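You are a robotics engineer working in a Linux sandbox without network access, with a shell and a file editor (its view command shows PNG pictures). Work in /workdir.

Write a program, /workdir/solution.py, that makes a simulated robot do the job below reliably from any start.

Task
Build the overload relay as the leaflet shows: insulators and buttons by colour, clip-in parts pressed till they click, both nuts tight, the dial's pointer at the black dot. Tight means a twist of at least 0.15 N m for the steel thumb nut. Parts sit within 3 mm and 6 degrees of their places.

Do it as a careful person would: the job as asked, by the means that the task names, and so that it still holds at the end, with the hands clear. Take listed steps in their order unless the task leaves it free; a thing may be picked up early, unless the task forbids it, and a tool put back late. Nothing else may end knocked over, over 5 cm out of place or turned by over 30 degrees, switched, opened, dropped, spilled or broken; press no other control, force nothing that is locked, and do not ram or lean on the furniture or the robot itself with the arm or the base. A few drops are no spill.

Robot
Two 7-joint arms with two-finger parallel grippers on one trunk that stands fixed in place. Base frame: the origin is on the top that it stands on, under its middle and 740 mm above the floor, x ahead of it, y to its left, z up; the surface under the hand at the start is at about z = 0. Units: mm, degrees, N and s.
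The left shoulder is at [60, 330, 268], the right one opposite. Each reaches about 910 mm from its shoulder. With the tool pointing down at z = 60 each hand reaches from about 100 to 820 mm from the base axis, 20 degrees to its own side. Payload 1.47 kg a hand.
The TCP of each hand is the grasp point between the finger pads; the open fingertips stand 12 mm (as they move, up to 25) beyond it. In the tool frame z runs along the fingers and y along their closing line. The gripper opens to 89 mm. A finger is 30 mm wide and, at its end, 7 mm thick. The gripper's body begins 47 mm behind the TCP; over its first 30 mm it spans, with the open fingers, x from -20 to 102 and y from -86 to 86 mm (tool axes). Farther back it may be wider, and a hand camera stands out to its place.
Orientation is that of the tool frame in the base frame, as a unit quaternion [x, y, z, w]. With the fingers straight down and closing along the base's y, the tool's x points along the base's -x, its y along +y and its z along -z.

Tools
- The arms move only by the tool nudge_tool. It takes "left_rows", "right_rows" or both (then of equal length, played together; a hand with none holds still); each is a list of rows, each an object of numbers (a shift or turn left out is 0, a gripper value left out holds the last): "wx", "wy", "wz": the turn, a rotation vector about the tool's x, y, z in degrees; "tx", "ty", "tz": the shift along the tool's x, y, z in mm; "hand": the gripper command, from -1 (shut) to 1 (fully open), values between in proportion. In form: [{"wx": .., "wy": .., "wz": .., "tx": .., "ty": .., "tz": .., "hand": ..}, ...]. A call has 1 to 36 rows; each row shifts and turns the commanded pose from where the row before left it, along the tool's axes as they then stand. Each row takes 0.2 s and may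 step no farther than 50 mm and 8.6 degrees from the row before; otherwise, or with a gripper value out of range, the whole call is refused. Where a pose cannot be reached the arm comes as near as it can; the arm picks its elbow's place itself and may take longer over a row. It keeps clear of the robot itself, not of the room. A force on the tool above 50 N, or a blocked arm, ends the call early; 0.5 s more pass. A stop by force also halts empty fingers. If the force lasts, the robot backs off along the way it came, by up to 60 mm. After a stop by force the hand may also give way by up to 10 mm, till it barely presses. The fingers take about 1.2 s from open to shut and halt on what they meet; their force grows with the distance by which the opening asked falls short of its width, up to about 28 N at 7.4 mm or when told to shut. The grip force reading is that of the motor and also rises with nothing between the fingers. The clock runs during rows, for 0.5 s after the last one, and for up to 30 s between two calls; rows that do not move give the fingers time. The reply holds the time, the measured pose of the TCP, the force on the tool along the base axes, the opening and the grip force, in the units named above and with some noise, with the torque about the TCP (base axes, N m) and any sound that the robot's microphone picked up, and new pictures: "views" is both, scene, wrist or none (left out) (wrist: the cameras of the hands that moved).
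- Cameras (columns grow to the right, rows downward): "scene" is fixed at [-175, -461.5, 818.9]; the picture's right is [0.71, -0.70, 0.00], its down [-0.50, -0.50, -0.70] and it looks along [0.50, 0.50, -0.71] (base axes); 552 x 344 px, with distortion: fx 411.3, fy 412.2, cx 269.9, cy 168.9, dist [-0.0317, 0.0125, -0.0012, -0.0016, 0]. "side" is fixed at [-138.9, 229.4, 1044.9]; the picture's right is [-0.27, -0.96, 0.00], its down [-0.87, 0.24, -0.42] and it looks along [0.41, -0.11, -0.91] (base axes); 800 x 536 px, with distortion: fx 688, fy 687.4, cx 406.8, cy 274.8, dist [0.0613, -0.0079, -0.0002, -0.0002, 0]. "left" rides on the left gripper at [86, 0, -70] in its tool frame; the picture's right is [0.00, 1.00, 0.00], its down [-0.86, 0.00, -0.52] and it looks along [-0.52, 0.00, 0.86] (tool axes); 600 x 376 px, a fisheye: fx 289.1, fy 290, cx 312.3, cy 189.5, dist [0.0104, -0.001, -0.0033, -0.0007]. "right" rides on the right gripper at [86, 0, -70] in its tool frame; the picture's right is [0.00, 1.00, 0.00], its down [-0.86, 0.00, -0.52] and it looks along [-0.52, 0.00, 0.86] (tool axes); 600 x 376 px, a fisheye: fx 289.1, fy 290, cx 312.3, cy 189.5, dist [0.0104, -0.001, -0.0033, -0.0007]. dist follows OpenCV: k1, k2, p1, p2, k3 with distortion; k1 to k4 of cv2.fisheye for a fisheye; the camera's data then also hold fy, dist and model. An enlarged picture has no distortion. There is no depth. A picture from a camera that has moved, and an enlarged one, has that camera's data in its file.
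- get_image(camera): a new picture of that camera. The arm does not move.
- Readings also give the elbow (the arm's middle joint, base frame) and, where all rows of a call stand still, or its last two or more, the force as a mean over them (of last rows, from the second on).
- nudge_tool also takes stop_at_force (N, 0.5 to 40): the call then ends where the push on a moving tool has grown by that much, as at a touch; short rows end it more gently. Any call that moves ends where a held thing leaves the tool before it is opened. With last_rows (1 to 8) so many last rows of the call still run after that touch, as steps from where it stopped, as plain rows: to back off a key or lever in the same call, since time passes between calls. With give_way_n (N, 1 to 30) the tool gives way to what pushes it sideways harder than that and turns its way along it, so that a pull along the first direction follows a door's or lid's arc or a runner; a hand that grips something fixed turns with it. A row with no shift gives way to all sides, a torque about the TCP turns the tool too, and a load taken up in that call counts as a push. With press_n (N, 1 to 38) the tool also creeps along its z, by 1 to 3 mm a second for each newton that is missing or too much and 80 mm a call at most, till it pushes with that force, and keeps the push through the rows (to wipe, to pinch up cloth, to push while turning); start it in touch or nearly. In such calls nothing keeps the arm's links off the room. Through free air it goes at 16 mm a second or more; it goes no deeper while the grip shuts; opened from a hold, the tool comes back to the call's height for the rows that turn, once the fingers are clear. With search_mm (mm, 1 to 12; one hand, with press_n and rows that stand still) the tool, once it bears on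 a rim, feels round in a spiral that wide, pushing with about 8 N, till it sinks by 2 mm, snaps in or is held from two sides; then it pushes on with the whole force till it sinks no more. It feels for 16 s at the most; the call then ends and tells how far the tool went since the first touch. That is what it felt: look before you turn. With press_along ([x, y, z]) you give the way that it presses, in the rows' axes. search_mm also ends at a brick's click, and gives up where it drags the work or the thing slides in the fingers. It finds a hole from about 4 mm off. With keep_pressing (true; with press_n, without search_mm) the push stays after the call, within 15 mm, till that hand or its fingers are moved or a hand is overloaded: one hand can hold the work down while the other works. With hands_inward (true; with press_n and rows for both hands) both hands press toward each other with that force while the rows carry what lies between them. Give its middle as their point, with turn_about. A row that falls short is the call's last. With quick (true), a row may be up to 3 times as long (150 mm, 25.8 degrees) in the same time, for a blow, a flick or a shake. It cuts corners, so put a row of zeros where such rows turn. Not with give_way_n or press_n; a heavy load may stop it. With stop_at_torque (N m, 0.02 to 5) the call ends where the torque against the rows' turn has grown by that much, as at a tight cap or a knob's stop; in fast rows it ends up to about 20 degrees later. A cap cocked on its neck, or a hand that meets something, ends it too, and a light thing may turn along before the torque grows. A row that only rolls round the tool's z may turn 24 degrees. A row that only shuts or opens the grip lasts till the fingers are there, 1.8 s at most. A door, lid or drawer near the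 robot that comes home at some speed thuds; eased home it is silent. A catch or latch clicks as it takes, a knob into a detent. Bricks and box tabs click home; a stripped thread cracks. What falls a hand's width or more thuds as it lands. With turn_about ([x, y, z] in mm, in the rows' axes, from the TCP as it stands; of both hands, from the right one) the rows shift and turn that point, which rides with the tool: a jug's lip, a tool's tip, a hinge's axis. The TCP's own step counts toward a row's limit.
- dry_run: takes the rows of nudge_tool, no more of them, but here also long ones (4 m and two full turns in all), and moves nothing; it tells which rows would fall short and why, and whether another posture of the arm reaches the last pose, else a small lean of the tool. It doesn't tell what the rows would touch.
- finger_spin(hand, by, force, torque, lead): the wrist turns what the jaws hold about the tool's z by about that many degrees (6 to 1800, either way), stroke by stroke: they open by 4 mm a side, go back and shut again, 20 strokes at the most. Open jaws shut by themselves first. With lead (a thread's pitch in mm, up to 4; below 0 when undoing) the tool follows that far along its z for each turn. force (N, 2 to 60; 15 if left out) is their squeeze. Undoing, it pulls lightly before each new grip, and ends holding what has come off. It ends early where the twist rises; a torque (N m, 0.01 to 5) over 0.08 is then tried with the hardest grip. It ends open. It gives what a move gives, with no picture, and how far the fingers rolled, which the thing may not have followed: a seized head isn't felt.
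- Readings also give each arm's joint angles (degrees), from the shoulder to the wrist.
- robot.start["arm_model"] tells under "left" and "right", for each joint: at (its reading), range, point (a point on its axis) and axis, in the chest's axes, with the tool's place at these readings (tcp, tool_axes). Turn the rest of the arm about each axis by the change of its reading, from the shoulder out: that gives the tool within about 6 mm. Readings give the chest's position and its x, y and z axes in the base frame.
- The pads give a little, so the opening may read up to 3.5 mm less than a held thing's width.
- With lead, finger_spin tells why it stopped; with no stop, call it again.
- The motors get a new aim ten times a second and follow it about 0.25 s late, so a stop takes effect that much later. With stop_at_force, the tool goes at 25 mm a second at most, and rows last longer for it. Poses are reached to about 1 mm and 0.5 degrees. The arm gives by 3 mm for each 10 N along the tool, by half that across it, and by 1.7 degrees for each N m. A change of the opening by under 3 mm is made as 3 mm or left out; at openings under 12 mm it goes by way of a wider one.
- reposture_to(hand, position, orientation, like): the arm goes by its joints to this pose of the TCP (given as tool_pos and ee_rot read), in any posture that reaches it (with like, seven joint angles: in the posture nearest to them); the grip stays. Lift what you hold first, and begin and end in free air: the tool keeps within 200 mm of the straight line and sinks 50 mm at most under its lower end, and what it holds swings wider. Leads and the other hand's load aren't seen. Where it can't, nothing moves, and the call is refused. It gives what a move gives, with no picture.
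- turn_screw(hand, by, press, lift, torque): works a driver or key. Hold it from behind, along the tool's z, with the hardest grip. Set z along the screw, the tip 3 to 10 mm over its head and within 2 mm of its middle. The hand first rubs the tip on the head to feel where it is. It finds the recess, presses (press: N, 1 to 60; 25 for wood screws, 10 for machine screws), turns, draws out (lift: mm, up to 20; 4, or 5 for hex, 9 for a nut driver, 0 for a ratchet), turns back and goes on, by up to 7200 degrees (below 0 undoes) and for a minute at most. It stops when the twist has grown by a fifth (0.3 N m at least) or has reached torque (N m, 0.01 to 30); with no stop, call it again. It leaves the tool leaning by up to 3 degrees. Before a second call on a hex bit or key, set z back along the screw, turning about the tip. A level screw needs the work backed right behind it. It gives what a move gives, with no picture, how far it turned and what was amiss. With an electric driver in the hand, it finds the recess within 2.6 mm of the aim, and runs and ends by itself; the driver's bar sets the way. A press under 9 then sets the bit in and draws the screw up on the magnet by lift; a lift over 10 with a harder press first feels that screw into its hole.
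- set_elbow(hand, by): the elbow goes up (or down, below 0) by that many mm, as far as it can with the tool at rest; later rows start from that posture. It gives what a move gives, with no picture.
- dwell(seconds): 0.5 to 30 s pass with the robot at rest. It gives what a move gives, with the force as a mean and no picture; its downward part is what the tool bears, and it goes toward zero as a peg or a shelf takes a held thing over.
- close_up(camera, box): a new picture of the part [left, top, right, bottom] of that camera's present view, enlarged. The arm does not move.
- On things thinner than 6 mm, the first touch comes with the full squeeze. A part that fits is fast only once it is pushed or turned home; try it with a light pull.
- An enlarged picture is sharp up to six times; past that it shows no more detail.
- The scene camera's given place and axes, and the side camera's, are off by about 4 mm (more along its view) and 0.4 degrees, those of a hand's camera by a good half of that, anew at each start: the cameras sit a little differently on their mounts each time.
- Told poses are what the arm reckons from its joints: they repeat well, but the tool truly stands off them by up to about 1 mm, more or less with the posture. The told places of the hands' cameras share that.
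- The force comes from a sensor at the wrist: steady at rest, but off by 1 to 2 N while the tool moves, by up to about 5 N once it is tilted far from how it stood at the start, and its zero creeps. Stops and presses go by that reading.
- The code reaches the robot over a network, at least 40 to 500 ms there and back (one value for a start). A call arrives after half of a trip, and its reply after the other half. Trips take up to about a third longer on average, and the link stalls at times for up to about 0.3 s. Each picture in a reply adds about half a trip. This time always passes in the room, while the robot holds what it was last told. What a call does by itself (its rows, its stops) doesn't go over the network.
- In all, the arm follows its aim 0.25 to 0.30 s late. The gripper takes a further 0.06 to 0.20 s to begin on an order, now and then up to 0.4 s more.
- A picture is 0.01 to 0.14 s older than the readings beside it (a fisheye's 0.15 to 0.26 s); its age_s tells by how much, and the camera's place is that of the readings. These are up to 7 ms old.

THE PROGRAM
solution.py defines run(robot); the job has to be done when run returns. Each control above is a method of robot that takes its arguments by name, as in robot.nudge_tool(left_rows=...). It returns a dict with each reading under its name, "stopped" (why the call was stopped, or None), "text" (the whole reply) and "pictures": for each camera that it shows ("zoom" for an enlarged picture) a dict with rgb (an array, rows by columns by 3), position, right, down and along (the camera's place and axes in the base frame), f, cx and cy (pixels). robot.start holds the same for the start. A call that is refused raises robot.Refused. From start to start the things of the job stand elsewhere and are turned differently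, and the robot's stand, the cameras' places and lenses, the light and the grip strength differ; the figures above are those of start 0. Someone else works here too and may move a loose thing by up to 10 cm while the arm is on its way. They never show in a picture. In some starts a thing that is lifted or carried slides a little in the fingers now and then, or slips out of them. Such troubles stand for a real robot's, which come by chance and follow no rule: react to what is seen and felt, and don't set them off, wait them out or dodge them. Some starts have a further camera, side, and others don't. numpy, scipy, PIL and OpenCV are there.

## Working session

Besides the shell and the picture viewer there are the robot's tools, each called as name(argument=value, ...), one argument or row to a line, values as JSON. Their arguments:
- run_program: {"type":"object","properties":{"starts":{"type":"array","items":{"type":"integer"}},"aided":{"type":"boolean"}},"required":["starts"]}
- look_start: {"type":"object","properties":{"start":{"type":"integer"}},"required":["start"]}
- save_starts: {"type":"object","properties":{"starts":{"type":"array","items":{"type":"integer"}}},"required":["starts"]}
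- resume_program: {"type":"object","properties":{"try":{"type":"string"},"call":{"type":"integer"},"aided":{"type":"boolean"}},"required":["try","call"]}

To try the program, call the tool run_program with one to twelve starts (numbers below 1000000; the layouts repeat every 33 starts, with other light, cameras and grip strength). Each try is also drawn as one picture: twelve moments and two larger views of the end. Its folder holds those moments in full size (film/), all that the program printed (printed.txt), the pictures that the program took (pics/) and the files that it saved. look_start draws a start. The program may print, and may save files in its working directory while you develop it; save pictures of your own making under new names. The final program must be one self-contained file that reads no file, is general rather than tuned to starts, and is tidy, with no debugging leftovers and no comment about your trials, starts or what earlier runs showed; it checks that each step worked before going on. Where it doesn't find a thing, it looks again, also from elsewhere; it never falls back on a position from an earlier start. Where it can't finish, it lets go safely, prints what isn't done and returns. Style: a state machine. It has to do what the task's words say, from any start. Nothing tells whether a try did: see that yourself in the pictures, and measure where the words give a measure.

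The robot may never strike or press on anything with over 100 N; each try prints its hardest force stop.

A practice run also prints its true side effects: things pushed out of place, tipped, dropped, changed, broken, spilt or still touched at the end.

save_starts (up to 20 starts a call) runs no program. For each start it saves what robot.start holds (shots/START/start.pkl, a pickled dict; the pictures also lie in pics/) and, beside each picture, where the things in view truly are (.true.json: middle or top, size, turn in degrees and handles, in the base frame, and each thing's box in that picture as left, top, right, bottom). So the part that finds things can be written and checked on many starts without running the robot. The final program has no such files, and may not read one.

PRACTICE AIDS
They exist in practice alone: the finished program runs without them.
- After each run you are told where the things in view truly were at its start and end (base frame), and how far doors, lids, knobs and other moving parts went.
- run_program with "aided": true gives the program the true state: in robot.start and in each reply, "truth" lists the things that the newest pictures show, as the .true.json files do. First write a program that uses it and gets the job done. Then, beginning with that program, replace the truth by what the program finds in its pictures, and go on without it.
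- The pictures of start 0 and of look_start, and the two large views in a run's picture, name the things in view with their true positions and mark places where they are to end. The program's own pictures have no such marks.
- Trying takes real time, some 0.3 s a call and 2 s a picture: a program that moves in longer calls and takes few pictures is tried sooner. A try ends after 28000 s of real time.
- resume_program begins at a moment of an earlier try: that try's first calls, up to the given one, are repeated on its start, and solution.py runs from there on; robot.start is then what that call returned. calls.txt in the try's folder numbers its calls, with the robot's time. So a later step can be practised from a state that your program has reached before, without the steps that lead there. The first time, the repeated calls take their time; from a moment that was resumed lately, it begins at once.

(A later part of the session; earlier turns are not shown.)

```bash
cd /workdir && cat src/s4_vision.py src/s5_find.py src/s6_arm.py
```

```text
# ---------------------------------------------------------------------------------------
# Pictures, and fitting shapes to their edges
# ---------------------------------------------------------------------------------------

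class View:
    """A picture with its camera. A hand camera's place is corrected by its mount's error."""

    def __init__(self, picture, tool, mount=None):
        self.rgb = picture["rgb"]
        self.size = np.array(self.rgb.shape[1::-1])
        self.focal = np.array([picture["f"], picture.get("fy", picture["f"])])
        self.principal = np.array([picture["cx"], picture["cy"]]) - 0.5
        self.model, self.dist = picture.get("model"), picture.get("dist")
        self.tool, self.white, self.hands, self.arm_balls = tool, np.ones(3), [], np.zeros((0, 4))
        self.told = shift(*picture["position"])
        axes = np.array([picture["right"], picture["down"], picture["along"]]).T
        self.told[:3, :3] = Rotation.from_matrix(axes).as_matrix()
        self.camera = self.told if mount is None else self.corrected(mount)
        self.tone = cv2.GaussianBlur(np.sqrt(self.rgb.astype(np.float32) + 12), (0, 0), 0.8)

    def corrected(self, mount):
        axes = self.tool[:3, :3]
        camera = turn(*(axes @ mount[3:])) @ self.told
        camera[:3, 3] = self.told[:3, 3] + axes @ mount[:3]
        return camera

    @property
    def eye(self):
        return self.camera[:3, 3]

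    def project(self, points, camera=None):
        v = apply(inverse(self.camera if camera is None else camera), points)
        if self.model == "fisheye":
            theta = np.arctan2(np.hypot(v[..., 0], v[..., 1]), v[..., 2])[..., None]
            square = np.minimum(theta, 1.4) ** 2
            flat = unit(v[..., :2]) * theta * np.polyval([*self.dist[::-1], 1], square)
        else:
            flat = v[..., :2] / np.maximum(v[..., 2:], 1.0)
        return flat * self.focal + self.principal

    def rays(self, pixels):
        flat = (np.asarray(pixels, float) - self.principal) / self.focal
        return np.concatenate([flat, np.ones_like(flat[..., :1])], -1) @ self.camera[:3, :3].T

    def on_level(self, pixels, height):
        rays = self.rays(pixels)
        return self.eye + rays * ((height - self.eye[2]) / np.minimum(rays[..., 2:], -1e-3))

    def scale_at(self, point):
        """Pixels per mm."""
        return self.focal[0] / max((point - self.eye) @ self.camera[:3, 2], 20)

    def inside(self, pixels, border=2):
        return np.all((pixels >= border) & (pixels <= self.size - 1 - border), -1)

    def hidden(self, points, blockers):
        return behind_balls(self.eye, points, self.arm_balls) | behind_bodies(self.eye, points, [*blockers, *self.hands])

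    def edges(self, shape, pose, most=2000):
        """The edge points that a shape shows (in its own frame), their numbers, pixels and normals."""
        eye = apply(inverse(pose), self.eye)
        points, numbers = (rows[::len(rows) // most + 1] for rows in shape.outline(eye))
        keep = ~shape.hides(eye, points + shape.is_mark[numbers, None] * Z)
        points, numbers = points[keep], numbers[keep]
        pixels, ahead = self.project(apply(pose, [points, points + 0.2 * shape.tangent[numbers]]))
        return points, numbers, pixels, unit(ahead - pixels)[:, ::-1] * (1, -1)

    def visible_edges(self, shape, pose, blockers=()):
        points, _, pixels, _ = edges = self.edges(shape, pose)
        keep = self.inside(pixels, 4) & ~self.hidden(apply(pose, points), blockers)
        return [rows[keep] for rows in edges]

    def slopes(self, pixels, normals, span):
        """The contrast across edges, at whole pixels from -span to span along their normals."""
        offsets = np.arange(-span - 1, span + 2)
        grid = (pixels[:, None] + offsets[:, None] * normals[:, None]).astype(np.float32)
        sideways = (normals[:, None, ::-1] * (1, -1)).astype(np.float32)
        tone = sum(cv2.remap(self.tone, grid + k * sideways, None, cv2.INTER_LINEAR,
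                             borderMode=cv2.BORDER_REPLICATE) for k in (-1.5, 0, 1.5)) / 3
        return np.linalg.norm(tone[:, 2:] - tone[:, :-2], axis=2) / 2

    def nearest_edges(self, pixels, normals, span):
        """For each point: how far along its normal the picture has an edge, and how surely."""
        slope = self.slopes(pixels, normals, span + 1)
        before, here, after = slope[:, :-2], slope[:, 1:-1], slope[:, 2:]
        offsets = np.arange(-span, span + 1)
        merit = np.where((here >= before) & (here > after), here / (here + 0.35), 0)
        best = np.argmax(merit * np.exp(-0.6 * (offsets / span) ** 2), 1)
        rows = np.arange(len(best))
        a, b, c = before[rows, best], here[rows, best], after[rows, best]
        fine = np.clip(0.5 * (c - a) / np.maximum(2 * b - a - c, 1e-6), -0.5, 0.5)
        return offsets[best] + fine, np.clip((b - 0.08) / 0.2, 0, 1) * (merit[rows, best] > 0)


class Match:
    """Edge points of a shape, paired with the nearest edges of one picture."""

    def __init__(self, view, shape, pose, blockers, reach):
        self.view = view
        self.points, self.numbers, pixels, self.normals = view.visible_edges(shape, pose, blockers)
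        self.scale = view.scale_at(apply(pose, shape.centre))
        self.span = int(np.clip(np.ceil(reach * self.scale), 2, 50))
        self.offsets = self.trust = np.zeros(0)
        if len(pixels):
            self.offsets, self.trust = view.nearest_edges(pixels, self.normals, self.span)
        self.found = pixels + self.offsets[:, None] * self.normals

    def misfit(self, pose, camera=None):
        return dots(self.view.project(apply(pose, self.points), camera) - self.found, self.normals)


def robust_solve(misfit, start, matches, slack=1.0):
    """Gauss-Newton with Tukey weights, for unknowns that are expected within 1 of zero."""
    trust = np.concatenate([m.trust for m in matches])
    limit = np.concatenate([np.full(len(m.trust), slack * m.span) for m in matches])
    base = misfit(start)
    slope = np.stack([(misfit(start + 0.01 * e) - base) / 0.01 for e in np.eye(len(start))], 1)
    change = np.zeros(len(start))
    for tighten in (2.0, 1.2, 0.8, 0.6, 0.6):
        ratio = (base + slope @ change) / (limit * tighten)
        weight = trust * np.maximum(1 - ratio ** 2, 0) ** 2 / (0.5 * limit) ** 2
        normal = (slope.T * weight) @ slope + np.eye(len(start))
        change = -np.linalg.solve(normal, (slope.T * weight) @ base + start)
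    return start + change


# ---------------------------------------------------------------------------------------
# Finding the fixture and the leaflet, and calibrating the hand cameras
# ---------------------------------------------------------------------------------------

CREAM = (1.03, 1.0, 0.87)
REDNESS = {"table": 70, "cream": 190, "black": 35, "grey": 125, "red": 150, "yellow": 165, "blue": 45}


class Ortho:
    """What a picture shows of a level square, as if seen from straight above."""

    def __init__(self, view, middle, half, cell):
        self.view, self.cell = view, cell
        count = 2 * int(half / cell) + 1
        self.origin = np.asarray(middle, float) - (count // 2 * cell, count // 2 * cell, 0)
        self.points = self.grid((0, 0), (count, count))
        pixels = view.project(self.points).astype(np.float32)
        blur = max(0.4 * cell * view.focal[0] / np.linalg.norm(middle - view.eye), 0.6)
        self.rgb = cv2.remap(cv2.GaussianBlur(view.rgb.astype(np.float32), (0, 0), blur), pixels, None, cv2.INTER_LINEAR)
        self.seen = view.inside(pixels, 1)

    def grid(self, low, high):
        rows, columns = np.mgrid[low[0]:high[0], low[1]:high[1]]
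        return self.origin + self.cell * np.stack([rows, columns, 0 * rows], -1)

    def drawing(self, shape, pose, border=0):
        """Which solid of a shape each cell round it shows, and the first of these cells."""
        rays = apply(pose, shape.corners) - self.view.eye
        shadow = self.view.eye + rays * (self.origin[2] - self.view.eye[2]) / rays[:, 2:]
        cells = (shadow - self.origin)[:, :2] / self.cell
        low, high = np.floor(cells.min(0)).astype(int) - border, np.ceil(cells.max(0)).astype(int) + border + 1
        back = inverse(pose)
        hit = shape.first_hit(apply(back, self.view.eye), apply(back, self.grid(low, high).reshape(-1, 3)))
        return hit.reshape(high - low), low

    def best_place(self, scores, low, pose):
        """The highest score of a drawing slid over the square, and the pose that goes with it."""
        cell = np.unravel_index(scores.argmax(), scores.shape)
        return scores[cell], shift(*(cell - low) * self.cell) @ pose


def spot_fixture(view, guess, half, cell, turns):
    """Where round a guess the picture is most like the fixture, and how like it (0 to 1)."""
    ortho = Ortho(view, guess[:3, 3], half, cell)
    tone = np.sqrt(np.where(ortho.seen, ortho.rgb[..., 0], REDNESS["table"]))
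    tones = np.sqrt(np.array([REDNESS[s.colour] for s in FIXTURE.solids] + [REDNESS["table"]], np.float32))
    found = []
    for angle in turns:
        pose = guess @ turn(z=angle)
        hit, low = ortho.drawing(FIXTURE, pose, 2)
        near = cv2.dilate((hit >= 0).astype(np.float32), np.ones((5, 5)))
        drawn = cv2.GaussianBlur(tones[hit], (0, 0), 0.7)
        drawn = (drawn - np.average(drawn, weights=near)) * near
        total, squares, product = (cv2.matchTemplate(a, b, cv2.TM_CCORR)
                                   for a, b in ((tone, near), (tone ** 2, near), (tone, drawn)))
        scatter = np.sqrt(np.maximum(squares - total ** 2 / near.sum(), near.sum()))
        found.append(ortho.best_place(product / scatter / np.linalg.norm(drawn), low, pose))
    return max(found, key=lambda item: item[0])


def fit_pose(views, shape, pose, spread, reaches, blockers=()):
    """The pose at which a shape's edges lie on those of the pictures, and the share that do."""
    pivot = shift(*shape.centre)

    def moved(change):
        return pose @ pivot @ step(spread @ change) @ inverse(pivot)

    change = np.zeros(spread.shape[1])
    for reach in reaches:
        matches = [Match(view, shape, moved(change), blockers, reach) for view in views]
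        change = robust_solve(lambda x: np.concatenate([m.misfit(moved(x)) for m in matches]), change, matches)
    return moved(change), agreement(views, shape, moved(change), blockers)


def agreement(views, shape, pose, blockers=()):
    """The share of a shape's visible edge points at which the pictures do have an edge."""
    matches = [Match(view, shape, pose, blockers, 0.8) for view in views]
    hits = np.concatenate([m.trust * (np.abs(m.offsets) < max(0.3 * m.scale, 0.8)) for m in matches])
    return hits.sum() / max(len(hits), 12)


def level_spread(pose, sideways, upward, tilt, swivel):
    """How far a pose may be off, for a thing whose height and tilt are better known than the rest."""
    return np.kron(np.eye(2), pose[:3, :3].T) @ np.diag([sideways, sideways, upward, tilt, tilt, swivel])


def locate_fixture(view, guess):
    """The fixture's pose in an enlarged picture of it, and the share of its edges that are there."""
    _, pose = spot_fixture(view, guess, 360, 3.0, np.arange(-4, 5, 2))
    pose, _ = fit_pose([view], FIXTURE, pose, level_spread(pose, 8, 8, 0.05, 3), (6, 5, 4, 3))
    return fit_pose([view], FIXTURE, pose, level_spread(pose, 8, 8, 0.5, 3), (2, 1.2, 0.8, 0.8))


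def calibrate(views, poses):
    """A camera mount's error and the fixture's true pose, from where each picture puts it."""
    spread = np.array([3, 3, 4, 0.3, 0.3, 0.3, 20, 20, 20, 0.1, 0.1, 5])
    level = shift(*poses[0][:3, 3]) @ turn(z=heading(poses[0][:, 0]))

    def misfit(change):
        mount, move = np.split(spread * change, 2)
        errors = [inverse(level @ step(move)) @ view.corrected(mount) @ inverse(view.camera) @ pose
                  for view, pose in zip(views, poses)]
        return np.concatenate([change] + [np.r_[error[:3, 3] / 0.3, turn_of(error) / 0.06] for error in errors])

    mount, move = np.split(spread * least_squares(misfit, np.zeros(12), loss="soft_l1", f_scale=2).x, 2)
    return mount, level @ step(move)


def white_of(views, poses):
    """The colour that white has in a camera's pictures, from the fixture's cream plate."""
    rim = [(u, v, 10) for u in (-82, 82) for v in range(-50, 51, 10)] + [(u, -69, 10) for u in range(-70, 71, 10)]
    pixels = [np.clip(view.project(apply(pose, rim)), 0, view.size - 1).astype(int) for view, pose in zip(views, poses)]
    colours = np.concatenate([view.rgb[at[:, 1], at[:, 0]] for view, at in zip(views, pixels)]) + 1.0
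    return np.median(colours / colours[:, 1:2], 0) / CREAM


def find_leaflet(views, bench):
    """The pose of the leaflet's foot: where a sheet's rim is pale and what lies round it is not."""
    along = np.linspace(0.05, 0.95, 10)
    rim = np.array([(420 * s - 210, y, 0) for s in along for y in (0, 300)]
                   + [(x, 300 * s, 0) for s in along for x in (-210, 210)])
    outward = np.array([-Y, Y] * 10 + [-X, X] * 10)
    probes = apply(LEAFLET_LEAN, np.array([rim - 9 * outward, rim + 9 * outward]))
    feet = np.array([bench @ shift(u, v) @ turn(z=yaw) for u in range(-180, 181, 12)
                     for v in range(110, 271, 10) for yaw in np.arange(-17.5, 18, 2.5)])
    points = np.einsum("nij,abj->nabi", feet[:, :3, :3], probes) + feet[:, None, None, :3, 3]
    score = np.zeros(len(feet))
    for view in views:
        pale = np.log(cv2.GaussianBlur(view.rgb.min(2), (0, 0), 1.0) + 8.0)
        pixels = view.project(points)
        columns, rows = np.moveaxis(np.clip(np.round(pixels), 0, view.size - 1).astype(int), -1, 0)
        contrast = pale[rows[:, 0], columns[:, 0]] - pale[rows[:, 1], columns[:, 1]]
        score += (np.clip(contrast / 0.4, -1, 1) * view.inside(pixels).all(1)).mean(1)
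    return feet[score.argmax()], score.max() / len(views)


# ---------------------------------------------------------------------------------------
# The arms: kinematics and the balls that stand for their links
# ---------------------------------------------------------------------------------------

# Link, then centre and radius; of the right arm from its shoulder, with all joints at zero.
LINK_BALLS = np.array([
    (0, 0, 0, -215, 50), (0, 0, 0, -150, 48), (1, 0, 0, -88, 50), (1, 0, 0, -10, 54),
    (2, 0, 70, -5, 48), (2, 0, 85, 50, 38), (2, 0, 68, 108, 50), (2, 0, 5, 112, 52), (2, 3, 0, 185, 45),
    (3, 20, 0, 245, 44), (3, 52, 20, 293, 44),
    (4, 52, -25, 293, 46), (4, 55, -66, 297, 43), (4, 15, -80, 337, 36), (4, -27, -60, 377, 46),
    (4, -27, -5, 382, 48), (4, -24, 0, 440, 44),
    (5, -24, 0, 480, 42), (5, -25, -35, 530, 34), (5, -25, -72, 580, 30), (5, -25, -58, 636, 44),
    (6, -25, 5, 638, 50), (6, -62, 0, 636, 48), (6, -100, 0, 632, 46), (6, -100, 0, 690, 44)], float)


class Arm:
    def __init__(self, hand, start):
        model = start["arm_model"][hand]
        chest = shift(*start["chest position"])
        chest[:3, :3] = np.array(start["chest axes"]).T
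        self.low, self.high = np.array(model["range"], float).T
        self.points = apply(chest, model["point"])
        self.axes = unit(np.array(model["axis"]) @ chest[:3, :3].T)
        tool = shift(*model["tcp"])
        tool[:3, :3] = Rotation.from_matrix(np.array(model["tool_axes"]).T).as_matrix()
        to_zero = self.links(-np.array([model["at"]]))[0]
        self.tool_at_zero = to_zero[7] @ chest @ tool
        self.points = np.array([apply(t, p) for t, p in zip(to_zero, self.points)])
        self.axes = np.array([t[:3, :3] @ a for t, a in zip(to_zero, self.axes)])
        self.shoulder = self.points[0]
        self.ball_link = LINK_BALLS[:, 0].astype(int)
        self.ball_centre = self.shoulder + LINK_BALLS[:, 1:4] * (1, -1 if hand == "left" else 1, 1)

    def links(self, postures):
        """For rows of joint angles: how the base and each of the seven links have moved."""
        angle = np.radians(postures)[..., None, None]
        skew = np.cross(np.eye(3), self.axes[:, None])
        joints = np.tile(np.eye(4), (len(postures), 8, 1, 1))
        joints[:, 1:, :3, :3] += np.sin(angle) * skew + (1 - np.cos(angle)) * (skew @ skew)
        joints[:, 1:, :3, 3] = self.points - (joints[:, 1:, :3, :3] @ self.points[..., None])[..., 0]
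        for k in range(2, 8):
            joints[:, k] = joints[:, k - 1] @ joints[:, k]
        return joints

    def tools(self, postures):
        return self.links(postures)[:, 7] @ self.tool_at_zero

    def balls(self, postures):
        links = self.links(postures)[:, self.ball_link]
        centres = (links[..., :3, :3] @ self.ball_centre[..., None])[..., 0] + links[..., :3, 3]
        return np.concatenate([centres, np.broadcast_to(LINK_BALLS[:, 4:], (*centres.shape[:2], 1))], -1)

    def alike(self, first, second):
        return np.abs(self.balls(first[None]) - self.balls(second[None])).max() < 35

    def solve(self, goals, seeds, settle=0.0, rounds=40):
        """Postures for tool poses, and which of them reach; settle draws the elbow upright."""
        postures = np.array(seeds, float)
        for count in range(rounds):
            links = self.links(postures)
            tools = links[:, 7] @ self.tool_at_zero
            offset = (goals[..., :3, 3] - tools[:, :3, 3]) / 300
            twist = Rotation.from_matrix(goals[..., :3, :3] @ tools[:, :3, :3].transpose(0, 2, 1)).as_rotvec()
            error = np.concatenate([offset, twist], 1)
            axes = (links[:, :7, :3, :3] @ self.axes[..., None])[..., 0]
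            points = (links[:, :7, :3, :3] @ self.points[..., None])[..., 0] + links[:, :7, :3, 3]
            slope = np.concatenate([np.cross(axes, tools[:, None, :3, 3] - points) / 300, axes], 2).transpose(0, 2, 1)
            wish = np.zeros_like(postures)
            if settle and count < rounds - 6:
                wish[:, 2] = -settle * postures[:, 2]
                wish += 0.5 * (np.clip(postures, self.low + 20, self.high - 20) - postures)
                wish = np.radians(wish)
            rest = error[..., None] - slope @ wish[..., None]
            gram = slope @ slope.transpose(0, 2, 1) + (1e-4 + 0.02 * dots(error, error))[:, None, None] * np.eye(6)
            change = np.degrees(wish + (slope.transpose(0, 2, 1) @ np.linalg.solve(gram, rest))[..., 0])
            change *= np.minimum(1, 35 / np.maximum(np.abs(change).max(1, keepdims=True), 1e-9))
            postures += change
            if settle:
                postures[:, ::2] = wrap(postures[:, ::2])
                postures[:, 1::2] = np.clip(postures, self.low + 2, self.high - 2)[:, 1::2]
        within = np.all((postures > self.low + 1) & (postures < self.high - 1), 1)
        return postures, within & (np.linalg.norm(error, axis=1) < 2e-3)
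```

```bash
cd /workdir && cat src/s7_plan.py src/s8_rig.py
```

```text
# ---------------------------------------------------------------------------------------
# The world as the robot knows it, and ways through it
# ---------------------------------------------------------------------------------------

TRAVEL_MARGIN = 14.0
LENS = np.array([86.0, 0.0, -70.0])
DRAWN_IN = np.array([0.0, -52, 0, 136, 0, 96, 0])


class Trouble(Exception):
    """A step did not work out."""


class OutOfReach(Trouble):
    """No posture or way was found for a step; nothing has moved."""


class World:
    def __init__(self, arms):
        self.bench = None
        feet = [shift(*arm.shoulder[:2]) for arm in arms.values()]
        self.robot_plates = [(ARM_PLATE, foot) for foot in feet]
        self.robot_posts = [(MAST_FOOT, np.eye(4)), (MAST, MAST_AT)] + [(ARM_FOOT, foot) for foot in feet]
        self.stands, self.leaflet, self.things = [], [], []

    def plates(self):
        return self.stands + self.robot_plates

    def fittings(self):
        return self.plates() + self.robot_posts + self.leaflet

    def bodies(self, but=None):
        return self.fittings() + [(thing.shape, thing.pose) for thing in self.things if thing is not but]

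    def loose(self, kind=None):
        return [thing for thing in self.things if not thing.is_fitted and kind in (None, thing.kind)]

    def levels(self, point, radius):
        """The heights at which something may rest within a radius of a point."""
        levels = [self.bench[2, 3]]
        for shape, pose in self.stands:
            plate = shape.solids[0]
            outside = np.max(np.abs(apply(inverse(pose), point)[:2]) - plate.half[:2])
            if outside < -radius:
                return np.array([pose[2, 3] + 2 * plate.half[2]])
            if outside < radius:
                levels.append(pose[2, 3] + 2 * plate.half[2])
        return np.array(levels)

    def clearance(self, balls, but=None):
        """How far each group of balls (centre and radius) is from all that stands still."""
        centres, radii = balls[..., :3], balls[..., 3]
        free = centres[..., 2] - radii
        if self.bench is not None:
            local = apply(inverse(self.bench), centres)
            neighbours = np.maximum(TABLE_HIGH[0] + 40 - np.abs(local[..., 0]), local[..., 2] - 320)
            free = np.min([local[..., 2], TABLE_HIGH[1] - local[..., 1], neighbours], 0) - radii
        for shape, pose in self.bodies(but):
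            offset = centres - apply(pose, shape.centre)
            near = dots(offset, offset) < (shape.reach + radii + 50) ** 2
            if near.any():
                distance = shape.distance(apply(inverse(pose), centres[near])) - radii[near]
                free[near] = np.minimum(free[near], distance - shape.leeway)
        return np.minimum((free - 0.12 * (radii - 3)).min(-1), 50)


def carry_balls(poses, balls):
    """The balls of the tool frame, at each of several tool poses."""
    centres = np.einsum("nij,kj->nki", poses[:, :3, :3], balls[:, :3]) + poses[:, None, :3, 3]
    return np.concatenate([centres, np.broadcast_to(balls[:, 3:], (*centres.shape[:2], 1))], -1)


def ball_gap(first, second):
    """The least gap between two groups of balls."""
    a, b = first[..., :3], second[..., :3]
    square = dots(a, a)[..., None] + dots(b, b)[..., None, :] - 2 * a @ np.swapaxes(b, -1, -2)
    return (np.sqrt(np.maximum(square, 0)) - first[..., 3, None] - second[..., None, :, 3]).min((-1, -2))


def swollen(balls):
    """The balls with more room round the large ones, which follow the robot's shape less closely."""
    return np.concatenate([balls[..., :3], 1.25 * balls[..., 3:] - 0.75], -1)


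def behind_balls(eye, points, balls):
    rays, offsets = points - eye, balls[:, :3] - eye
    along = np.clip(rays @ offsets.T / dots(rays, rays)[:, None], 0, 1)
    square = dots(offsets, offsets) - 2 * along * (rays @ offsets.T) + along ** 2 * dots(rays, rays)[:, None]
    return (square < (balls[:, 3] + 8) ** 2).any(1)


def behind_bodies(eye, points, bodies):
    hidden = np.zeros(len(points), bool)
    for shape, pose in bodies:
        hidden |= shape.hides(apply(inverse(pose), eye), apply(inverse(pose), points), 0.7 + shape.leeway)
    return hidden


class Planner:
    """Postures and paths of one arm, with a given opening and load, while the other one rests."""

    SEEDS = np.array([(0, 0, 0, 110, 0, 70, 0), (0, 10, 0, 100, 90, 80, 0), (0, 10, 0, 100, -90, 80, 0),
                      (0, 30, 0, 70, 0, 140, 0), (0, 10, 0, 130, 0, -20, 0), (0, 20, 0, 90, 160, -60, 0),
                      (0, 20, 0, 90, -160, -60, 0)], float)

    def __init__(self, arm, world, other_balls, load_balls, but=None):
        self.arm, self.world, self.other, self.load, self.but = arm, world, other_balls, load_balls, but

    def clearance(self, postures):
        links = self.arm.balls(postures)
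        hand = carry_balls(self.arm.tools(postures), self.load)
        link = self.arm.ball_link
        moving = np.concatenate([links[:, link >= 2], hand], 1)
        own = np.minimum(ball_gap(hand, links[:, link <= 4]), ball_gap(links[:, link >= 5], links[:, link <= 2]))
        forearm = ball_gap(hand, links[:, link == 5])
        over_shoulder = np.linalg.norm(links[:, link == 6][:, 0, :2] - self.arm.shoulder[:2], axis=1)
        return np.min([self.world.clearance(moving, self.but), own - 8, forearm + 5, over_shoulder - 75,
                       ball_gap(swollen(moving), swollen(self.other))], 0)

    def strain(self, postures):
        """How awkward postures are: near joint limits, stretched, or with the elbow swung out."""
        room = np.minimum(postures - self.arm.low, self.arm.high - postures)
        return ((np.maximum(1 - room / 25, 0) ** 2).sum(-1) * 3 + np.maximum(1 - postures[..., 3] / 55, 0) * 4
                + np.abs(postures[..., 2]) / 90 + np.abs(postures[..., 4]) / 250
                + np.maximum(1 - np.abs(postures[..., 5]) / 25, 0))

    def blindness(self, posture, points):
        """The share of some points that the hand's camera can't see in a posture."""
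        eye = apply(self.arm.tools(posture[None])[0], LENS)
        balls = np.concatenate([self.arm.balls(posture[None])[0], self.other[self.other[:, 3] > 12]])
        return np.mean(behind_balls(eye, points, balls) | behind_bodies(eye, points, self.world.bodies(self.but)))

    def postures(self, goals):
        """Postures that reach tool poses, and the number of the pose that each one reaches."""
        which = np.repeat(np.arange(len(goals)), len(self.SEEDS))
        seeds = np.tile(self.SEEDS, (len(goals), 1))
        wrist = goals[which, :3, 3] - 240 * goals[which, :3, 2] - self.arm.shoulder
        seeds[:, 0] = heading(wrist.T) * self.arm.axes[0, 2]
        tools = self.arm.tools(seeds)
        roll = np.arctan2(dots(tools[:, :3, 1], goals[which, :3, 0]), dots(tools[:, :3, 0], goals[which, :3, 0]))
        seeds[:, 6] = np.degrees(roll) * self.arm.axes[6, 2]
        postures, reached = self.arm.solve(goals[which], seeds, settle=0.3, rounds=30)
        _, distinct = np.unique(np.c_[which, np.round(postures / 20)][reached], axis=0, return_index=True)
        return postures[reached][distinct], which[reached][distinct]

    def approach(self, tracks, costs, margin=0.3):
        """The best of several straight tracks of tool poses, each from its innermost pose outward.

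        Gives its number, its cost and the posture in free air, over its outer end, to enter it from.
        """
        tracks = np.asarray(tracks)
        postures, which = self.postures(tracks[:, 0])
        cost = np.asarray(costs, float)[which]
        worst = np.zeros(len(which))
        best = None
        stages = [(k, 0) for k in range(tracks.shape[1])] + [(-1, rise) for rise in range(25, 200, 25)]
        for count, (k, rise) in enumerate(stages):
            if not len(which):
                break
            moved, reached = self.arm.solve(shift(z=rise) @ tracks[which, k], postures, rounds=6)
            free = self.clearance(moved)
            worst = np.maximum(worst, self.strain(moved))
            keep = reached & (free > margin) & (np.abs(moved - postures).max(1) < 35)
            if count >= tracks.shape[1] - 1:
                done = keep & (free > TRAVEL_MARGIN + 4)
                total = np.where(done, cost + worst + rise / 150, np.inf)
                if done.any() and (best is None or total.min() < best[1]):
                    best = which[total.argmin()], total.min(), moved[total.argmin()]
                keep &= ~done
            postures, which, cost, worst = moved[keep], which[keep], cost[keep], worst[keep]
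        return best

    def is_free(self, start, end, margin):
        count = int(np.abs(end - start) @ (1, 1, 1, 1, 0.6, 0.6, 0.3) / 2.5) + 2
        postures = np.linspace(start, end, count + 1)[1:]
        return all(self.clearance(part).min() > margin for part in (postures[count // 2 % 6::6], postures))

    def path(self, start, end):
        """Postures from which straight moves of the joints lead to the end."""
        margin = min(TRAVEL_MARGIN, self.clearance(np.array([start, end])).min() - 2)
        if self.is_free(start, end, margin):
            return [end]
        trees = [[[start]], [[end]]]
        for posture in self.stopovers(np.array([start, end])):
            joined = []
            for tree in trees:
                for way in sorted(tree, key=lambda way: np.abs(way[-1] - posture).sum())[:3]:
                    if self.is_free(way[-1], posture, margin):
                        tree.append(way + [posture])
                        joined.append(tree[-1])
                        break
            if len(joined) == 2:
                return self.shortened(joined[0] + joined[1][-2::-1], margin)
        raise OutOfReach("no free way for the arm")

    def stopovers(self, ends):
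        """Free postures to go by: the ends lifted, then the arm drawn in, then random ones."""
        rises = np.array([shift(z=rise) for rise in (30, 70, 130, 220)])
        goals = (rises[:, None] @ self.arm.tools(ends)).reshape(-1, 4, 4)
        lifted, reached = self.arm.solve(goals, np.tile(ends, (len(rises), 1)), rounds=12)
        random = np.random.default_rng(1)
        between_ends = ends[0] + random.uniform(size=(300, 7)) * (ends[1] - ends[0])
        drawn_in = np.concatenate([ends, between_ends[:100]]) * (1, 0, 0, 0, 0, 0, 1) + DRAWN_IN
        drawn_in[2:] += random.normal(size=(100, 7)) * (25, 15, 0, 15, 10, 20, 50)
        anywhere = between_ends + random.normal(size=(300, 7)) * (30, 25, 10, 25, 25, 30, 30) - (0, 15, 0, 15, 0, 0, 0)
        postures = np.clip(np.concatenate([lifted[reached], drawn_in, anywhere]), self.arm.low + 3, self.arm.high - 3)
        return postures[self.clearance(postures) > TRAVEL_MARGIN + 4]

    def shortened(self, way, margin):
        kept, here = [], 0
        while here < len(way) - 1:
            here = next(k for k in range(len(way) - 1, here, -1)
                        if k == here + 1 or self.is_free(way[here], way[k], margin))
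            kept.append(way[here])
        return kept


def looking_poses(target, distance, slants, sight=24.0):
    """Tool poses whose camera sees a point, from all round; sight is its angle off the tool's z."""
    lens = shift(z=-distance) @ turn(y=sight) @ shift(*-LENS)
    return np.array([shift(*target) @ turn(z=yaw) @ POINTING_DOWN @ turn(y=-slant) @ lens
                     for slant in slants for yaw in range(0, 360, 20)])


# ---------------------------------------------------------------------------------------
# The robot: readings, moves and pictures
# ---------------------------------------------------------------------------------------

WIDEST = 88.8


def other_hand(hand):
    return HANDS[hand == "left"]


def row_of(move):
    return dict(zip(("tx", "ty", "tz", "wx", "wy", "wz"), map(float, (*move[:3, 3], *turn_of(move)))))


class Rig:
    def __init__(self, robot):
        self.robot, self.reading = robot, robot.start
        self.arms = {hand: Arm(hand, robot.start) for hand in HANDS}
        self.world = World(self.arms)
        self.lenses = {hand: View(robot.start["pictures"][hand], self.tool(hand)) for hand in HANDS}
        self.mounts = {hand: np.zeros(6) for hand in HANDS}
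        self.whites = {hand: np.ones(3) for hand in HANDS}
        self.rests = {hand: self.posture(hand) for hand in HANDS}
        self.loads = dict.fromkeys(HANDS)
        self.is_still = True

    def tool(self, hand):
        pose = shift(*self.reading[f"{hand}_tool_pos"])
        pose[:3, :3] = Rotation.from_quat(self.reading[f"{hand}_ee_rot"]).as_matrix()
        return pose

    def posture(self, hand):
        return np.array(self.reading[f"{hand}_joint angles"])

    def gap(self, hand):
        return self.reading[f"{hand}_finger_gap"]

    def force(self, hand):
        return np.array(self.reading[f"{hand}_force"])

    def call(self, control, **arguments):
        try:
            self.reading = getattr(self.robot, control)(**arguments)
        except self.robot.Refused as refusal:
            raise Trouble(f"{control} was refused: {refusal}") from refusal
        self.is_still = control == "dwell"
        return self.reading

    def pause(self):
        self.call("dwell", seconds=0.5)

    def play(self, hand, rows, **options):
        """Plays rows; tells why they were stopped, if they were."""
        for first in range(0, len(rows), 36):
            if self.call("nudge_tool", **{f"{hand}_rows": rows[first:first + 36]}, **options)["stopped"]:
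                break
        return self.reading["stopped"]

    def rows_to(self, hand, goal, pace):
        here = self.tool(hand)
        distance, angle = apart(here, goal)
        poses = [between(here, goal, s) for s in np.linspace(0, 1, int(max(distance / pace, angle / 6)) + 2)]
        return [row_of(inverse(a) @ b) for a, b in zip(poses, poses[1:])]

    def glide(self, hand, goal, pace=20.0):
        """Moves the tool in a straight line through free air."""
        if self.play(hand, self.rows_to(hand, goal, pace)):
            raise Trouble(f"the {hand} hand was stopped on its way")

    def touch(self, hand, goal, force=6.0):
        """Moves the tool slowly in a straight line; tells whether it met something."""
        return bool(self.play(hand, self.rows_to(hand, goal, 3.0), stop_at_force=force))

    def feel_way(self, hand, goal):
        """Goes slowly where nothing should be in the way."""
        if self.touch(hand, goal):
            raise Trouble(f"the {hand} hand met something on its way")

    def grip(self, hand, gap):
        self.play(hand, [{"hand": float(np.clip(2 * gap / WIDEST - 1, -1, 1))}])

    def balls(self, hand, posture):
        arm = self.arms[hand]
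        return np.concatenate([arm.balls(posture[None])[0],
                               carry_balls(arm.tools(posture[None]), hand_balls(self.gap(hand)))[0]])

    def planner(self, hand, gap=None, load=None, but=None, beside=None):
        """load: a shape and its pose in the tool frame; but: a thing that is no obstacle;
        beside: the postures of the other arm, if it is not to rest."""
        other = other_hand(hand)
        balls = hand_balls(self.gap(hand) if gap is None else gap)
        if load is not None:
            balls = np.concatenate([balls, carry_balls(load[1][None], load[0].balls())[0]])
        other_balls = np.concatenate([self.balls(other, posture) for posture in beside or [self.rests[other]]])
        return Planner(self.arms[hand], self.world, other_balls, balls, but)

    def travel(self, hand, posture, opening=None):
        """Sends the other arm to rest, then this one to a posture, to stand there with an opening."""
        other = other_hand(hand)
        self.swing(other, self.rests[other])
        self.swing_open(hand, posture, opening)

    def swing_open(self, hand, posture, opening):
        if opening is not None and opening < self.gap(hand) - 1:
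            self.grip(hand, opening)
        self.swing(hand, posture)
        if opening is not None and opening > self.gap(hand) + 1:
            self.grip(hand, opening)

    def swing(self, hand, goal):
        arm = self.arms[hand]
        for _ in range(3):
            start = self.posture(hand)
            distance, angle = apart(*arm.tools(np.array([start, goal])))
            if distance < 3 and angle < 1.5 and arm.alike(start, goal):
                return
            planner = self.planner(hand, load=self.loads[hand], beside=[self.posture(other_hand(hand))])
            way = [start] + planner.path(start, goal)
            if all(self.follow(hand, *leg) for leg in zip(way, way[1:])):
                return
        raise Trouble(f"the {hand} arm did not get where it was sent")

    def follow(self, hand, start, end):
        """Moves by the joints, in legs short enough for the tool not to stray; tells if it arrived."""
        arm = self.arms[hand]
        tools = arm.tools(np.linspace(start, end, 13))
        places = tools[:, :3, 3]
        bow = np.linalg.norm(places - np.linspace(places[0], places[-1], 13), axis=1).max()
        if bow > 110 or places[:, 2].min() < min(places[0, 2], places[-1, 2]) - 25:
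            return self.follow(hand, start, (start + end) / 2) and self.follow(hand, (start + end) / 2, end)
        self.call("reposture_to", hand=hand, position=places[-1].tolist(), like=end.tolist(),
                  orientation=Rotation.from_matrix(tools[-1, :3, :3]).as_quat().tolist())
        if self.reading["stopped"]:
            raise Trouble(f"the {hand} arm was stopped on its way")
        return arm.alike(self.posture(hand), end)

    def snap(self, hand, target=None, width=None):
        """An enlarged picture of a hand's camera: about that many mm round a point, or all that it sees."""
        if not self.is_still:
            self.pause()
        lens, tool = self.lenses[hand], self.tool(hand)
        corners = [0, 0, *lens.size]
        if target is not None:
            camera = tool @ inverse(lens.tool) @ lens.corrected(self.mounts[hand])
            half = np.clip(lens.focal[0] * np.arctan(width / 2 / np.linalg.norm(target - camera[:3, 3])), 30, 180)
            middle = np.clip(lens.project(target, camera), half, lens.size - half)
            corners = [*(middle - half), *(middle + half)]
        picture = self.robot.close_up(camera=hand, box=np.round(corners).astype(int).tolist())["pictures"]["zoom"]
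        view = View(picture, tool, self.mounts[hand])
        view.white = self.whites[hand]
        view.hands = in_sight(view, [(hand_shape(self.gap(side)), self.tool(side)) for side in HANDS])
        view.arm_balls = np.concatenate([self.arms[side].balls(self.posture(side)[None])[0] for side in HANDS])
        return view

    def best_outlook(self, planners, poses, costs, points=None):
        """The hand and the posture that suit best to see some points from one of the tool poses."""
        options = []
        for hand, planner in planners.items():
            postures, which = planner.postures(poses)
            if not len(which):
                continue
            cost = costs[which] + planner.strain(postures) + np.abs(postures - self.posture(hand)).max(1) / 200
            free = planner.clearance(postures) > TRAVEL_MARGIN + 8
            for k in np.flatnonzero(free)[np.argsort(cost[free])]:
                if all(cost[k] < option[0] for option in options):
                    blindness = 0 if points is None else planner.blindness(postures[k], points)
                    options.append((cost[k] + 8 * blindness, hand, postures[k]))
        if not options:
            raise OutOfReach("no hand can look from there")
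        return min(options, key=lambda option: option[0])[1:]
```

```bash
cd /workdir && cat src/s9_sight.py src/sa_scout.py
```

```text
# ---------------------------------------------------------------------------------------
# Finding loose parts: edges that nothing known explains are matched with the parts' outlines
# ---------------------------------------------------------------------------------------

COARSE = 4
BEARINGS = 12
FAIR_MERIT, GOOD_MERIT = 0.5, 0.7


def tints(rgb, white):
    """For each colour name: which pixels could be of it."""
    red, green, blue = np.moveaxis(np.log((rgb + 4.0) / white), -1, 0)
    warm, cold = red - green, blue - green
    plain = (np.abs(warm) < 0.16) & (np.abs(cold + 0.04) < 0.18)
    golden = (cold < -0.35) & (warm < 0.4)
    return {"red": (warm > 0.5) & (warm + cold > 0.3), "rust": warm > 0.4,
            "copper": (warm > 0.12) & (cold < -0.12), "blue": (cold > 0.3) & (warm < -0.2),
            "yellow": golden, "brass": golden, "white": plain, "grey": plain}


def disc(radius):
    return cv2.getStructuringElement(cv2.MORPH_ELLIPSE, (2 * int(np.ceil(radius)) + 1,) * 2)


def edges_of(image, least):
    """The pixels on edges, and twice the angle of the edges' normals."""
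    across, down = (cv2.Sobel(image, cv2.CV_32F, *order, scale=125) for order in ((1, 0), (0, 1)))
    least = max(least, 3.0 * float(np.median(np.hypot(across, down)[::4, ::4].max(2))))
    edges = cv2.Canny(across.astype(np.int16), down.astype(np.int16), least, 2 * least, L2gradient=True) > 0
    return edges, np.arctan2(2 * dots(across, down), dots(across, across) - dots(down, down))


def in_front(view, bodies, point, radius):
    """Those bodies that may hide something within a radius of a point."""
    ray = point - view.eye
    offsets = np.array([apply(pose, shape.centre) for shape, pose in bodies]) - view.eye
    aside = np.linalg.norm(offsets - np.clip(offsets @ ray / (ray @ ray), 0, 1)[:, None] * ray, axis=1)
    return [body for body, distance in zip(bodies, aside) if distance < body[0].reach + radius]


def in_sight(view, bodies):
    """Those bodies that may show in a picture."""
    corners = view.rays(np.array([(0, 0), (1, 0), (1, 1), (0, 1)]) * view.size)
    inward = unit(np.cross(corners, np.roll(corners, -1, 0)))
    return [(shape, pose) for shape, pose in bodies
            if np.all(inward @ (apply(pose, shape.centre) - view.eye) > -shape.reach)]


def colour_fit(view, shape, pose, blockers):
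    """How well a picture has a shape's colours where they belong, and the share of it that is in sight."""
    corners = view.project(apply(pose, shape.corners))
    pixels = np.stack(np.meshgrid(*np.linspace(corners.min(0), corners.max(0), 56).T), -1).reshape(-1, 2)
    points = view.eye + unit(view.rays(pixels)) * np.linalg.norm(apply(pose, shape.centre) - view.eye)
    hit = shape.first_hit(apply(inverse(pose), view.eye), apply(inverse(pose), points))
    seen = (hit >= 0) & view.inside(pixels)
    seen[seen] = ~view.hidden(points[seen], blockers)
    if seen.sum() < 20:
        return 0.0, 0.0
    names = np.array([s.colour for s in shape.solids])[hit[seen]]
    columns, rows = np.round(pixels[seen]).astype(int).T
    rgb = view.tone[rows, columns] ** 2 - 12
    fitting = dict(tints(rgb, view.white), black=rgb.max(1) < 0.65 * np.percentile(rgb.max(1), 70))
    shares = [fits[names == name].mean() for name, fits in fitting.items() if np.sum(names == name) > 8]
    return np.prod(shares) ** (1 / max(len(shares), 1)), seen.sum() / np.sum(hit >= 0)


class Patch:
    """A group of edges that nothing known explains."""

    def __init__(self, search, mask):
        pixels = np.argwhere(mask & search.unexplained)[:, ::-1]
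        self.mask, self.middle, self.half = mask, (pixels.min(0) + pixels.max(0)) / 2, np.ptp(pixels, axis=0) / 2
        self.extent = 2 * np.linalg.norm(self.half) / search.scale
        self.spot = search.view.on_level(self.middle, search.height)
        self.is_line = min(cv2.minAreaRect(pixels.astype(np.float32))[1]) < 2 * search.scale


class Search:
    """The search of one picture for loose parts."""

    def __init__(self, view, world):
        self.view, self.world, self.height = view, world, world.bench[2, 3] + 10
        self.scale = view.scale_at(view.on_level(view.size / 2, self.height))
        smooth = cv2.GaussianBlur(view.tone, (0, 0), 0.7)
        edges, bearing = edges_of(smooth, 70)
        self.nearness = np.array([
            cv2.distanceTransform(np.uint8(~(edges & (np.cos(bearing - 2 * np.pi * k / BEARINGS) > 0.72))), cv2.DIST_L2, 3)
            for k in range(BEARINGS)])
        self.tints = tints(smooth ** 2 - 12, view.white)
        without_shadows = smooth - 0.8 * smooth.mean(2, keepdims=True)
        self.unexplained = edges_of(without_shadows, 70)[0] & self.bare()

    def bare(self):
        """The pixels that should show the bare table, or the bare top of a plate."""
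        view, bench = self.view, self.world.bench
        pixels = np.stack(np.meshgrid(*[np.arange(COARSE // 2, n, COARSE) for n in view.size]), -1)
        rays = view.rays(pixels.reshape(-1, 2))
        depth = (bench[2, 3] - view.eye[2]) / np.minimum(rays[:, 2], -1e-3)
        spots = apply(inverse(bench), view.eye + rays * depth[:, None])[:, :2]
        ground = np.all((spots > TABLE_LOW) & (spots < TABLE_HIGH), 1).astype(int)
        plates = [shape.solids[0] for shape, _ in self.world.plates()]
        for shape, pose in in_sight(view, self.world.bodies() + view.hands):
            eye, local = apply(inverse(pose), view.eye), rays @ pose[:3, :3]
            for solid in shape.solids:
                entry = solid.entry(eye, local, -shape.leeway)
                nearer = entry < depth
                depth[nearer] = entry[nearer]
                on_top = eye[2] + local[nearer, 2] * entry[nearer] > solid.centre[2] + solid.half[2] - 0.1
                ground[nearer] = 2 * on_top * (solid in plates)
        ground[behind_balls(view.eye, view.eye + rays * depth[:, None], view.arm_balls)] = 0
        ground = ground.reshape(pixels.shape[:2])
        bare = sum(cv2.erode(np.uint8(ground == k), disc(2.5 * self.scale / COARSE)) for k in (1, 2))
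        return cv2.resize(bare, tuple(view.size), interpolation=cv2.INTER_NEAREST) > 0

    def patches(self):
        """Gives patch after patch, the largest first, leaving out what is found meanwhile."""
        known = list(self.world.things)
        while self.unexplained.any():
            _, labels = cv2.connectedComponents(cv2.dilate(np.uint8(self.unexplained), disc(3 * self.scale)))
            sizes = np.bincount(labels[self.unexplained])
            if sizes.max() < 14 * self.scale:
                return
            patch = Patch(self, labels == sizes.argmax())
            if not patch.is_line:
                yield patch
            covered = np.zeros(labels.shape, np.uint8)
            for thing in self.world.things:
                if thing not in known:
                    known.append(thing)
                    pixels = self.view.project(apply(thing.pose, thing.shape.point))
                    cv2.fillConvexPoly(covered, cv2.convexHull(np.int32(pixels)), 1)
            covered = cv2.dilate(covered, disc(3 * self.scale)) > 0
            explained = np.sum(covered & patch.mask & self.unexplained) > 5 * self.scale
            self.unexplained &= ~covered if explained else ~(covered | patch.mask)

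    def explain(self, patch):
        """The part that accounts best for a patch, if any does."""
        guesses = []
        for kind in KINDS.values():
            if patch.extent > 0.55 * kind.shape.reach and np.sum(self.tints[kind.tint] & patch.mask) > 8 * self.scale ** 2:
                for level, attitudes in itertools.product(self.world.levels(patch.spot, patch.extent / 2 + 8), kind.attitudes):
                    tried = [self.slide(kind.shape, attitude, level, patch) for attitude in attitudes]
                    guesses += [(*guess, kind) for guess in sorted(tried, key=lambda guess: -guess[0])[:2]]
        things = [examine(self.view, self.world, kind, pose)
                  for score, pose, kind in sorted(guesses, key=lambda guess: -guess[0])[:10] if score > 0.55]
        return max((thing for thing in things if thing.merit > FAIR_MERIT), key=lambda thing: thing.weight, default=None)

    def slide(self, shape, attitude, level, patch):
        """How well a shape's outline meets the edges of a patch at best, and where."""
        view, scale = self.view, self.scale
        pose = shift(z=level - shape.lowest(attitude)) @ attitude
        centre = apply(pose, shape.centre)
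        pose = shift(*(view.on_level(patch.middle, centre[2]) - centre)) @ pose
        _, _, pixels, normals = view.edges(shape, pose, most=150)
        stride = scale * (0.7 + shape.reach / 40)
        room = np.abs(patch.half - np.ptp(pixels, axis=0) / 2) + (0.3 * min(shape.reach, 40) + 2) * scale
        moves = np.stack(np.meshgrid(*[np.arange(-r, r + 1, stride) for r in room]), -1).reshape(-1, 2)
        moves = np.round(moves + patch.middle - (pixels.min(0) + pixels.max(0)) / 2).astype(np.int32)
        columns, rows = np.clip(np.round(pixels).astype(np.int32)[:, None] + moves, 0, view.size - 1).T
        bearings = np.round(np.arctan2(normals[:, 1], normals[:, 0]) * BEARINGS / np.pi).astype(int) % BEARINGS
        scores = np.maximum(1 - self.nearness[bearings, rows, columns] / (2.2 * stride), 0).mean(1)
        move = view.on_level(patch.middle + moves[scores.argmax()], centre[2]) - view.on_level(patch.middle, centre[2])
        return (scores.max() - 0.2) * shape.reach ** 0.25, shift(*move) @ pose


def examine(view, world, kind, pose, but=None):
    """A part at rest near a pose, fitted to a picture, with a merit that tells how well it fits."""
    shape = kind.shape
    blockers = in_front(view, world.bodies(but), apply(pose, shape.centre), shape.reach + 5)
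    fitted, share = fit_pose([view], shape, pose, level_spread(pose, 3, 0.4, 0.7, 8), (2.5, 1.5, 0.9, 0.6), blockers)
    colour, in_view = colour_fit(view, shape, fitted, blockers)
    centre = apply(fitted, shape.centre)
    supported = np.any(np.abs(world.levels(centre, 3) - shape.lowest(fitted)) < 3)
    free = all(other.distance(apply(inverse(at), centre)) > 0.5 for other, at in blockers)
    thing = Thing(kind, fitted, share * min(colour / 0.65, 1) * min(in_view / 0.7, 1) * supported * free)
    thing.debug = (share, colour, in_view, supported, free)
    return thing


# ---------------------------------------------------------------------------------------
# Looking round
# ---------------------------------------------------------------------------------------

HIGH = 385.0
LEAFLET_ROOM = Shape([box(800, 330, 0, 280, at=(0, 275), edges="")])


class Scout:
    def __init__(self, rig):
        self.rig, self.world = rig, rig.world

    def rise(self):
        lifts = {hand: max(HIGH - self.rig.tool(hand)[2, 3], 0) for hand in HANDS}
        self.rig.call("nudge_tool", **{f"{hand}_rows": [row_of(shift(*self.rig.tool(hand)[2, :3] * lift / 6))] * 6
                                       for hand, lift in lifts.items()})

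    def find_bench(self):
        """Finds the fixture in the wide pictures of both hands."""
        guess = shift(300, 0, -5) @ turn(z=-90)
        sightings = []
        for hand in HANDS:
            view = self.rig.snap(hand)
            _, pose = spot_fixture(view, guess, 480, 5.0, np.arange(-66, 67, 6))
            sightings.append(spot_fixture(view, pose, 300, 3.0, np.arange(-8, 9)))
        score, pose = max(sightings, key=lambda sighting: sighting[0])
        print("bench", [s[0] for s in sightings], pose[:3, 3].round(1), heading(pose[:, 0]).round(1))
        if score < 0.65:
            raise Trouble("the fixture is not in sight")
        self.set_bench(pose)

    def set_bench(self, bench):
        self.world.bench = bench
        self.world.stands = [(FIXTURE, bench), (PIN_STAND, bench @ PIN_STAND_AT), (BARRIER_STAND, bench @ BARRIER_STAND_AT)]

    def choose_rests(self):
        """An arm rests drawn in, swivelled as far outward as the wall and the leaflet allow."""
        postures = DRAWN_IN + np.outer(np.arange(40, -66, -5), np.eye(7)[0])
        for hand in HANDS:
            free = self.rig.planner(hand).clearance(postures) > 24
            first = free.argmax()
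            self.rig.rests[hand] = postures[first + np.argmin(np.append(free[first + 1:], False))]

    def look_at(self, hands, target, distance, slants, sight=24.0, away=None, points=None, but=None):
        """Brings a camera to look at a point, as near the first slant as it can; tells which."""
        poses = looking_poses(target, distance, slants, sight)
        costs = np.repeat(np.abs(np.array(slants) - slants[0]) / 15, len(poses) // len(slants))
        if away is not None:
            costs = costs + 4 * (1 - unit(np.cross(poses[:, :3, 1], Z)) @ away)
        planners = {hand: self.rig.planner(hand, but=but) for hand in hands}
        hand, posture = self.rig.best_outlook(planners, poses, costs, points)
        self.rig.travel(hand, posture, WIDEST)
        return hand

    def find_leaflet(self):
        bench = self.world.bench
        self.world.leaflet = [(LEAFLET_ROOM, bench)]
        self.choose_rests()
        target = apply(bench, (0, 215, 90))
        hand = self.look_at(HANDS, target, 480, (25, 15, 35), 12.0, bench[:3, 1])
        foot, score = find_leaflet([self.rig.snap(hand)], bench)
        print("leaflet", hand, score, (inverse(bench) @ foot)[:2, 3], heading((inverse(bench) @ foot)[:, 0]))
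        if score < 0.3:
            raise Trouble("the leaflet is not in sight")
        self.world.leaflet = [(LEAFLET, foot @ face) for face in LEAFLET_FACES]
        self.choose_rests()
        return hand

    def calibrate(self, hand):
        bench = self.world.bench
        target = apply(bench, (0, 0, 20))
        views, poses = [], []
        for slant, bearing in ((28, 0), (5, 90), (45, 90), (28, 180)):
            self.look_at([hand], target, 250, (slant, slant + 8, slant - 8), 22.0, (bench @ turn(z=bearing))[:3, 0])
            view = self.rig.snap(hand, target, 250)
            pose, share = locate_fixture(view, bench)
            print("  calib view", share, (inverse(bench) @ pose)[:3, 3].round(1), self.rig.posture(hand).round())
            if share > 0.5:
                views.append(view)
                poses.append(pose)
        if len(views) < 3:
            raise Trouble("the fixture is not plain to see")
        self.rig.whites[hand] = white_of(views, poses)
        self.rig.mounts[hand], bench = calibrate(views, poses)
        print("calib", hand, self.rig.mounts[hand].round(2), bench[:3, 3].round(2), turn_of(bench).round(2))
        self.set_bench(bench)

    def expect_stocked_parts(self):
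        bench = self.world.bench
        self.world.things = ([Thing(KINDS["barrier"], bench @ BARRIER_STAND_AT @ shift(u, 0, 8)) for u in (-22, 22)]
                             + [Thing(KINDS["copper pin"], bench @ PIN_STAND_AT @ shift(u, 20, 8)) for u in (-44, 0, 44)])

    def survey(self, is_done):
        """Looks the table over, where most is still unseen first, and then again from aside."""
        grid = np.mgrid[TABLE_LOW[0] + 15:TABLE_HIGH[0]:25, TABLE_LOW[1] + 15:TABLE_HIGH[1] - 30:25, 16:17].reshape(3, -1).T
        points = apply(self.world.bench, grid)
        likely = 1 / (1 + (grid[:, 0] / 480) ** 8 + (grid[:, 1] / 290) ** 8)
        likely[behind_bodies(apply(self.world.bench, 1e4 * Z), points, self.world.leaflet)] = 0
        tiles = np.linalg.norm(grid[::3, None] - grid, axis=2) < 190
        for slants, least in (((0, 12, 24, 36), 6), ((30, 42, 18), 3)):
            unseen = likely.copy()
            while not is_done() and (tiles @ unseen).max() > least:
                best = np.argmax(tiles @ unseen)
                tile, target = tiles[best], points[::3][best]
                try:
                    hand = self.look_at(HANDS, target, 420, slants, 20.0, points=points[tile & (unseen > 0)])
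                    view = self.scan(hand, target, 410)
                    hidden = view.hidden(points, self.world.bodies())
                    unseen[view.inside(view.project(points), 15) & ~hidden] = 0
                except OutOfReach:
                    pass
                unseen[tile] *= 0.4

    def scan(self, hand, target, width):
        """Brings the world up to date with what a hand's camera shows round a point."""
        view = self.rig.snap(hand, target, width)
        for thing in self.world.loose():
            blockers = in_front(view, self.world.bodies(thing), thing.centre, thing.shape.reach)
            if view.inside(view.project(thing.centre)) and colour_fit(view, thing.shape, thing.pose, blockers)[1] > 0.8:
                if thing.merit < GOOD_MERIT or examine(view, self.world, thing.kind, thing.pose, thing).merit < FAIR_MERIT:
                    print("forget", thing.name, thing.centre.round(), thing.merit)
                    self.world.things.remove(thing)
        for patch in Search(view, self.world).patches():
            closer = Search(self.rig.snap(hand, patch.spot, max(1.3 * patch.extent + 30, 130)), self.world)
            for thing in filter(None, map(closer.explain, closer.patches())):
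                print("found", thing.name, thing.centre.round(1), np.round(np.array(thing.debug, float), 2))
                self.world.things.append(thing)
        return view
```

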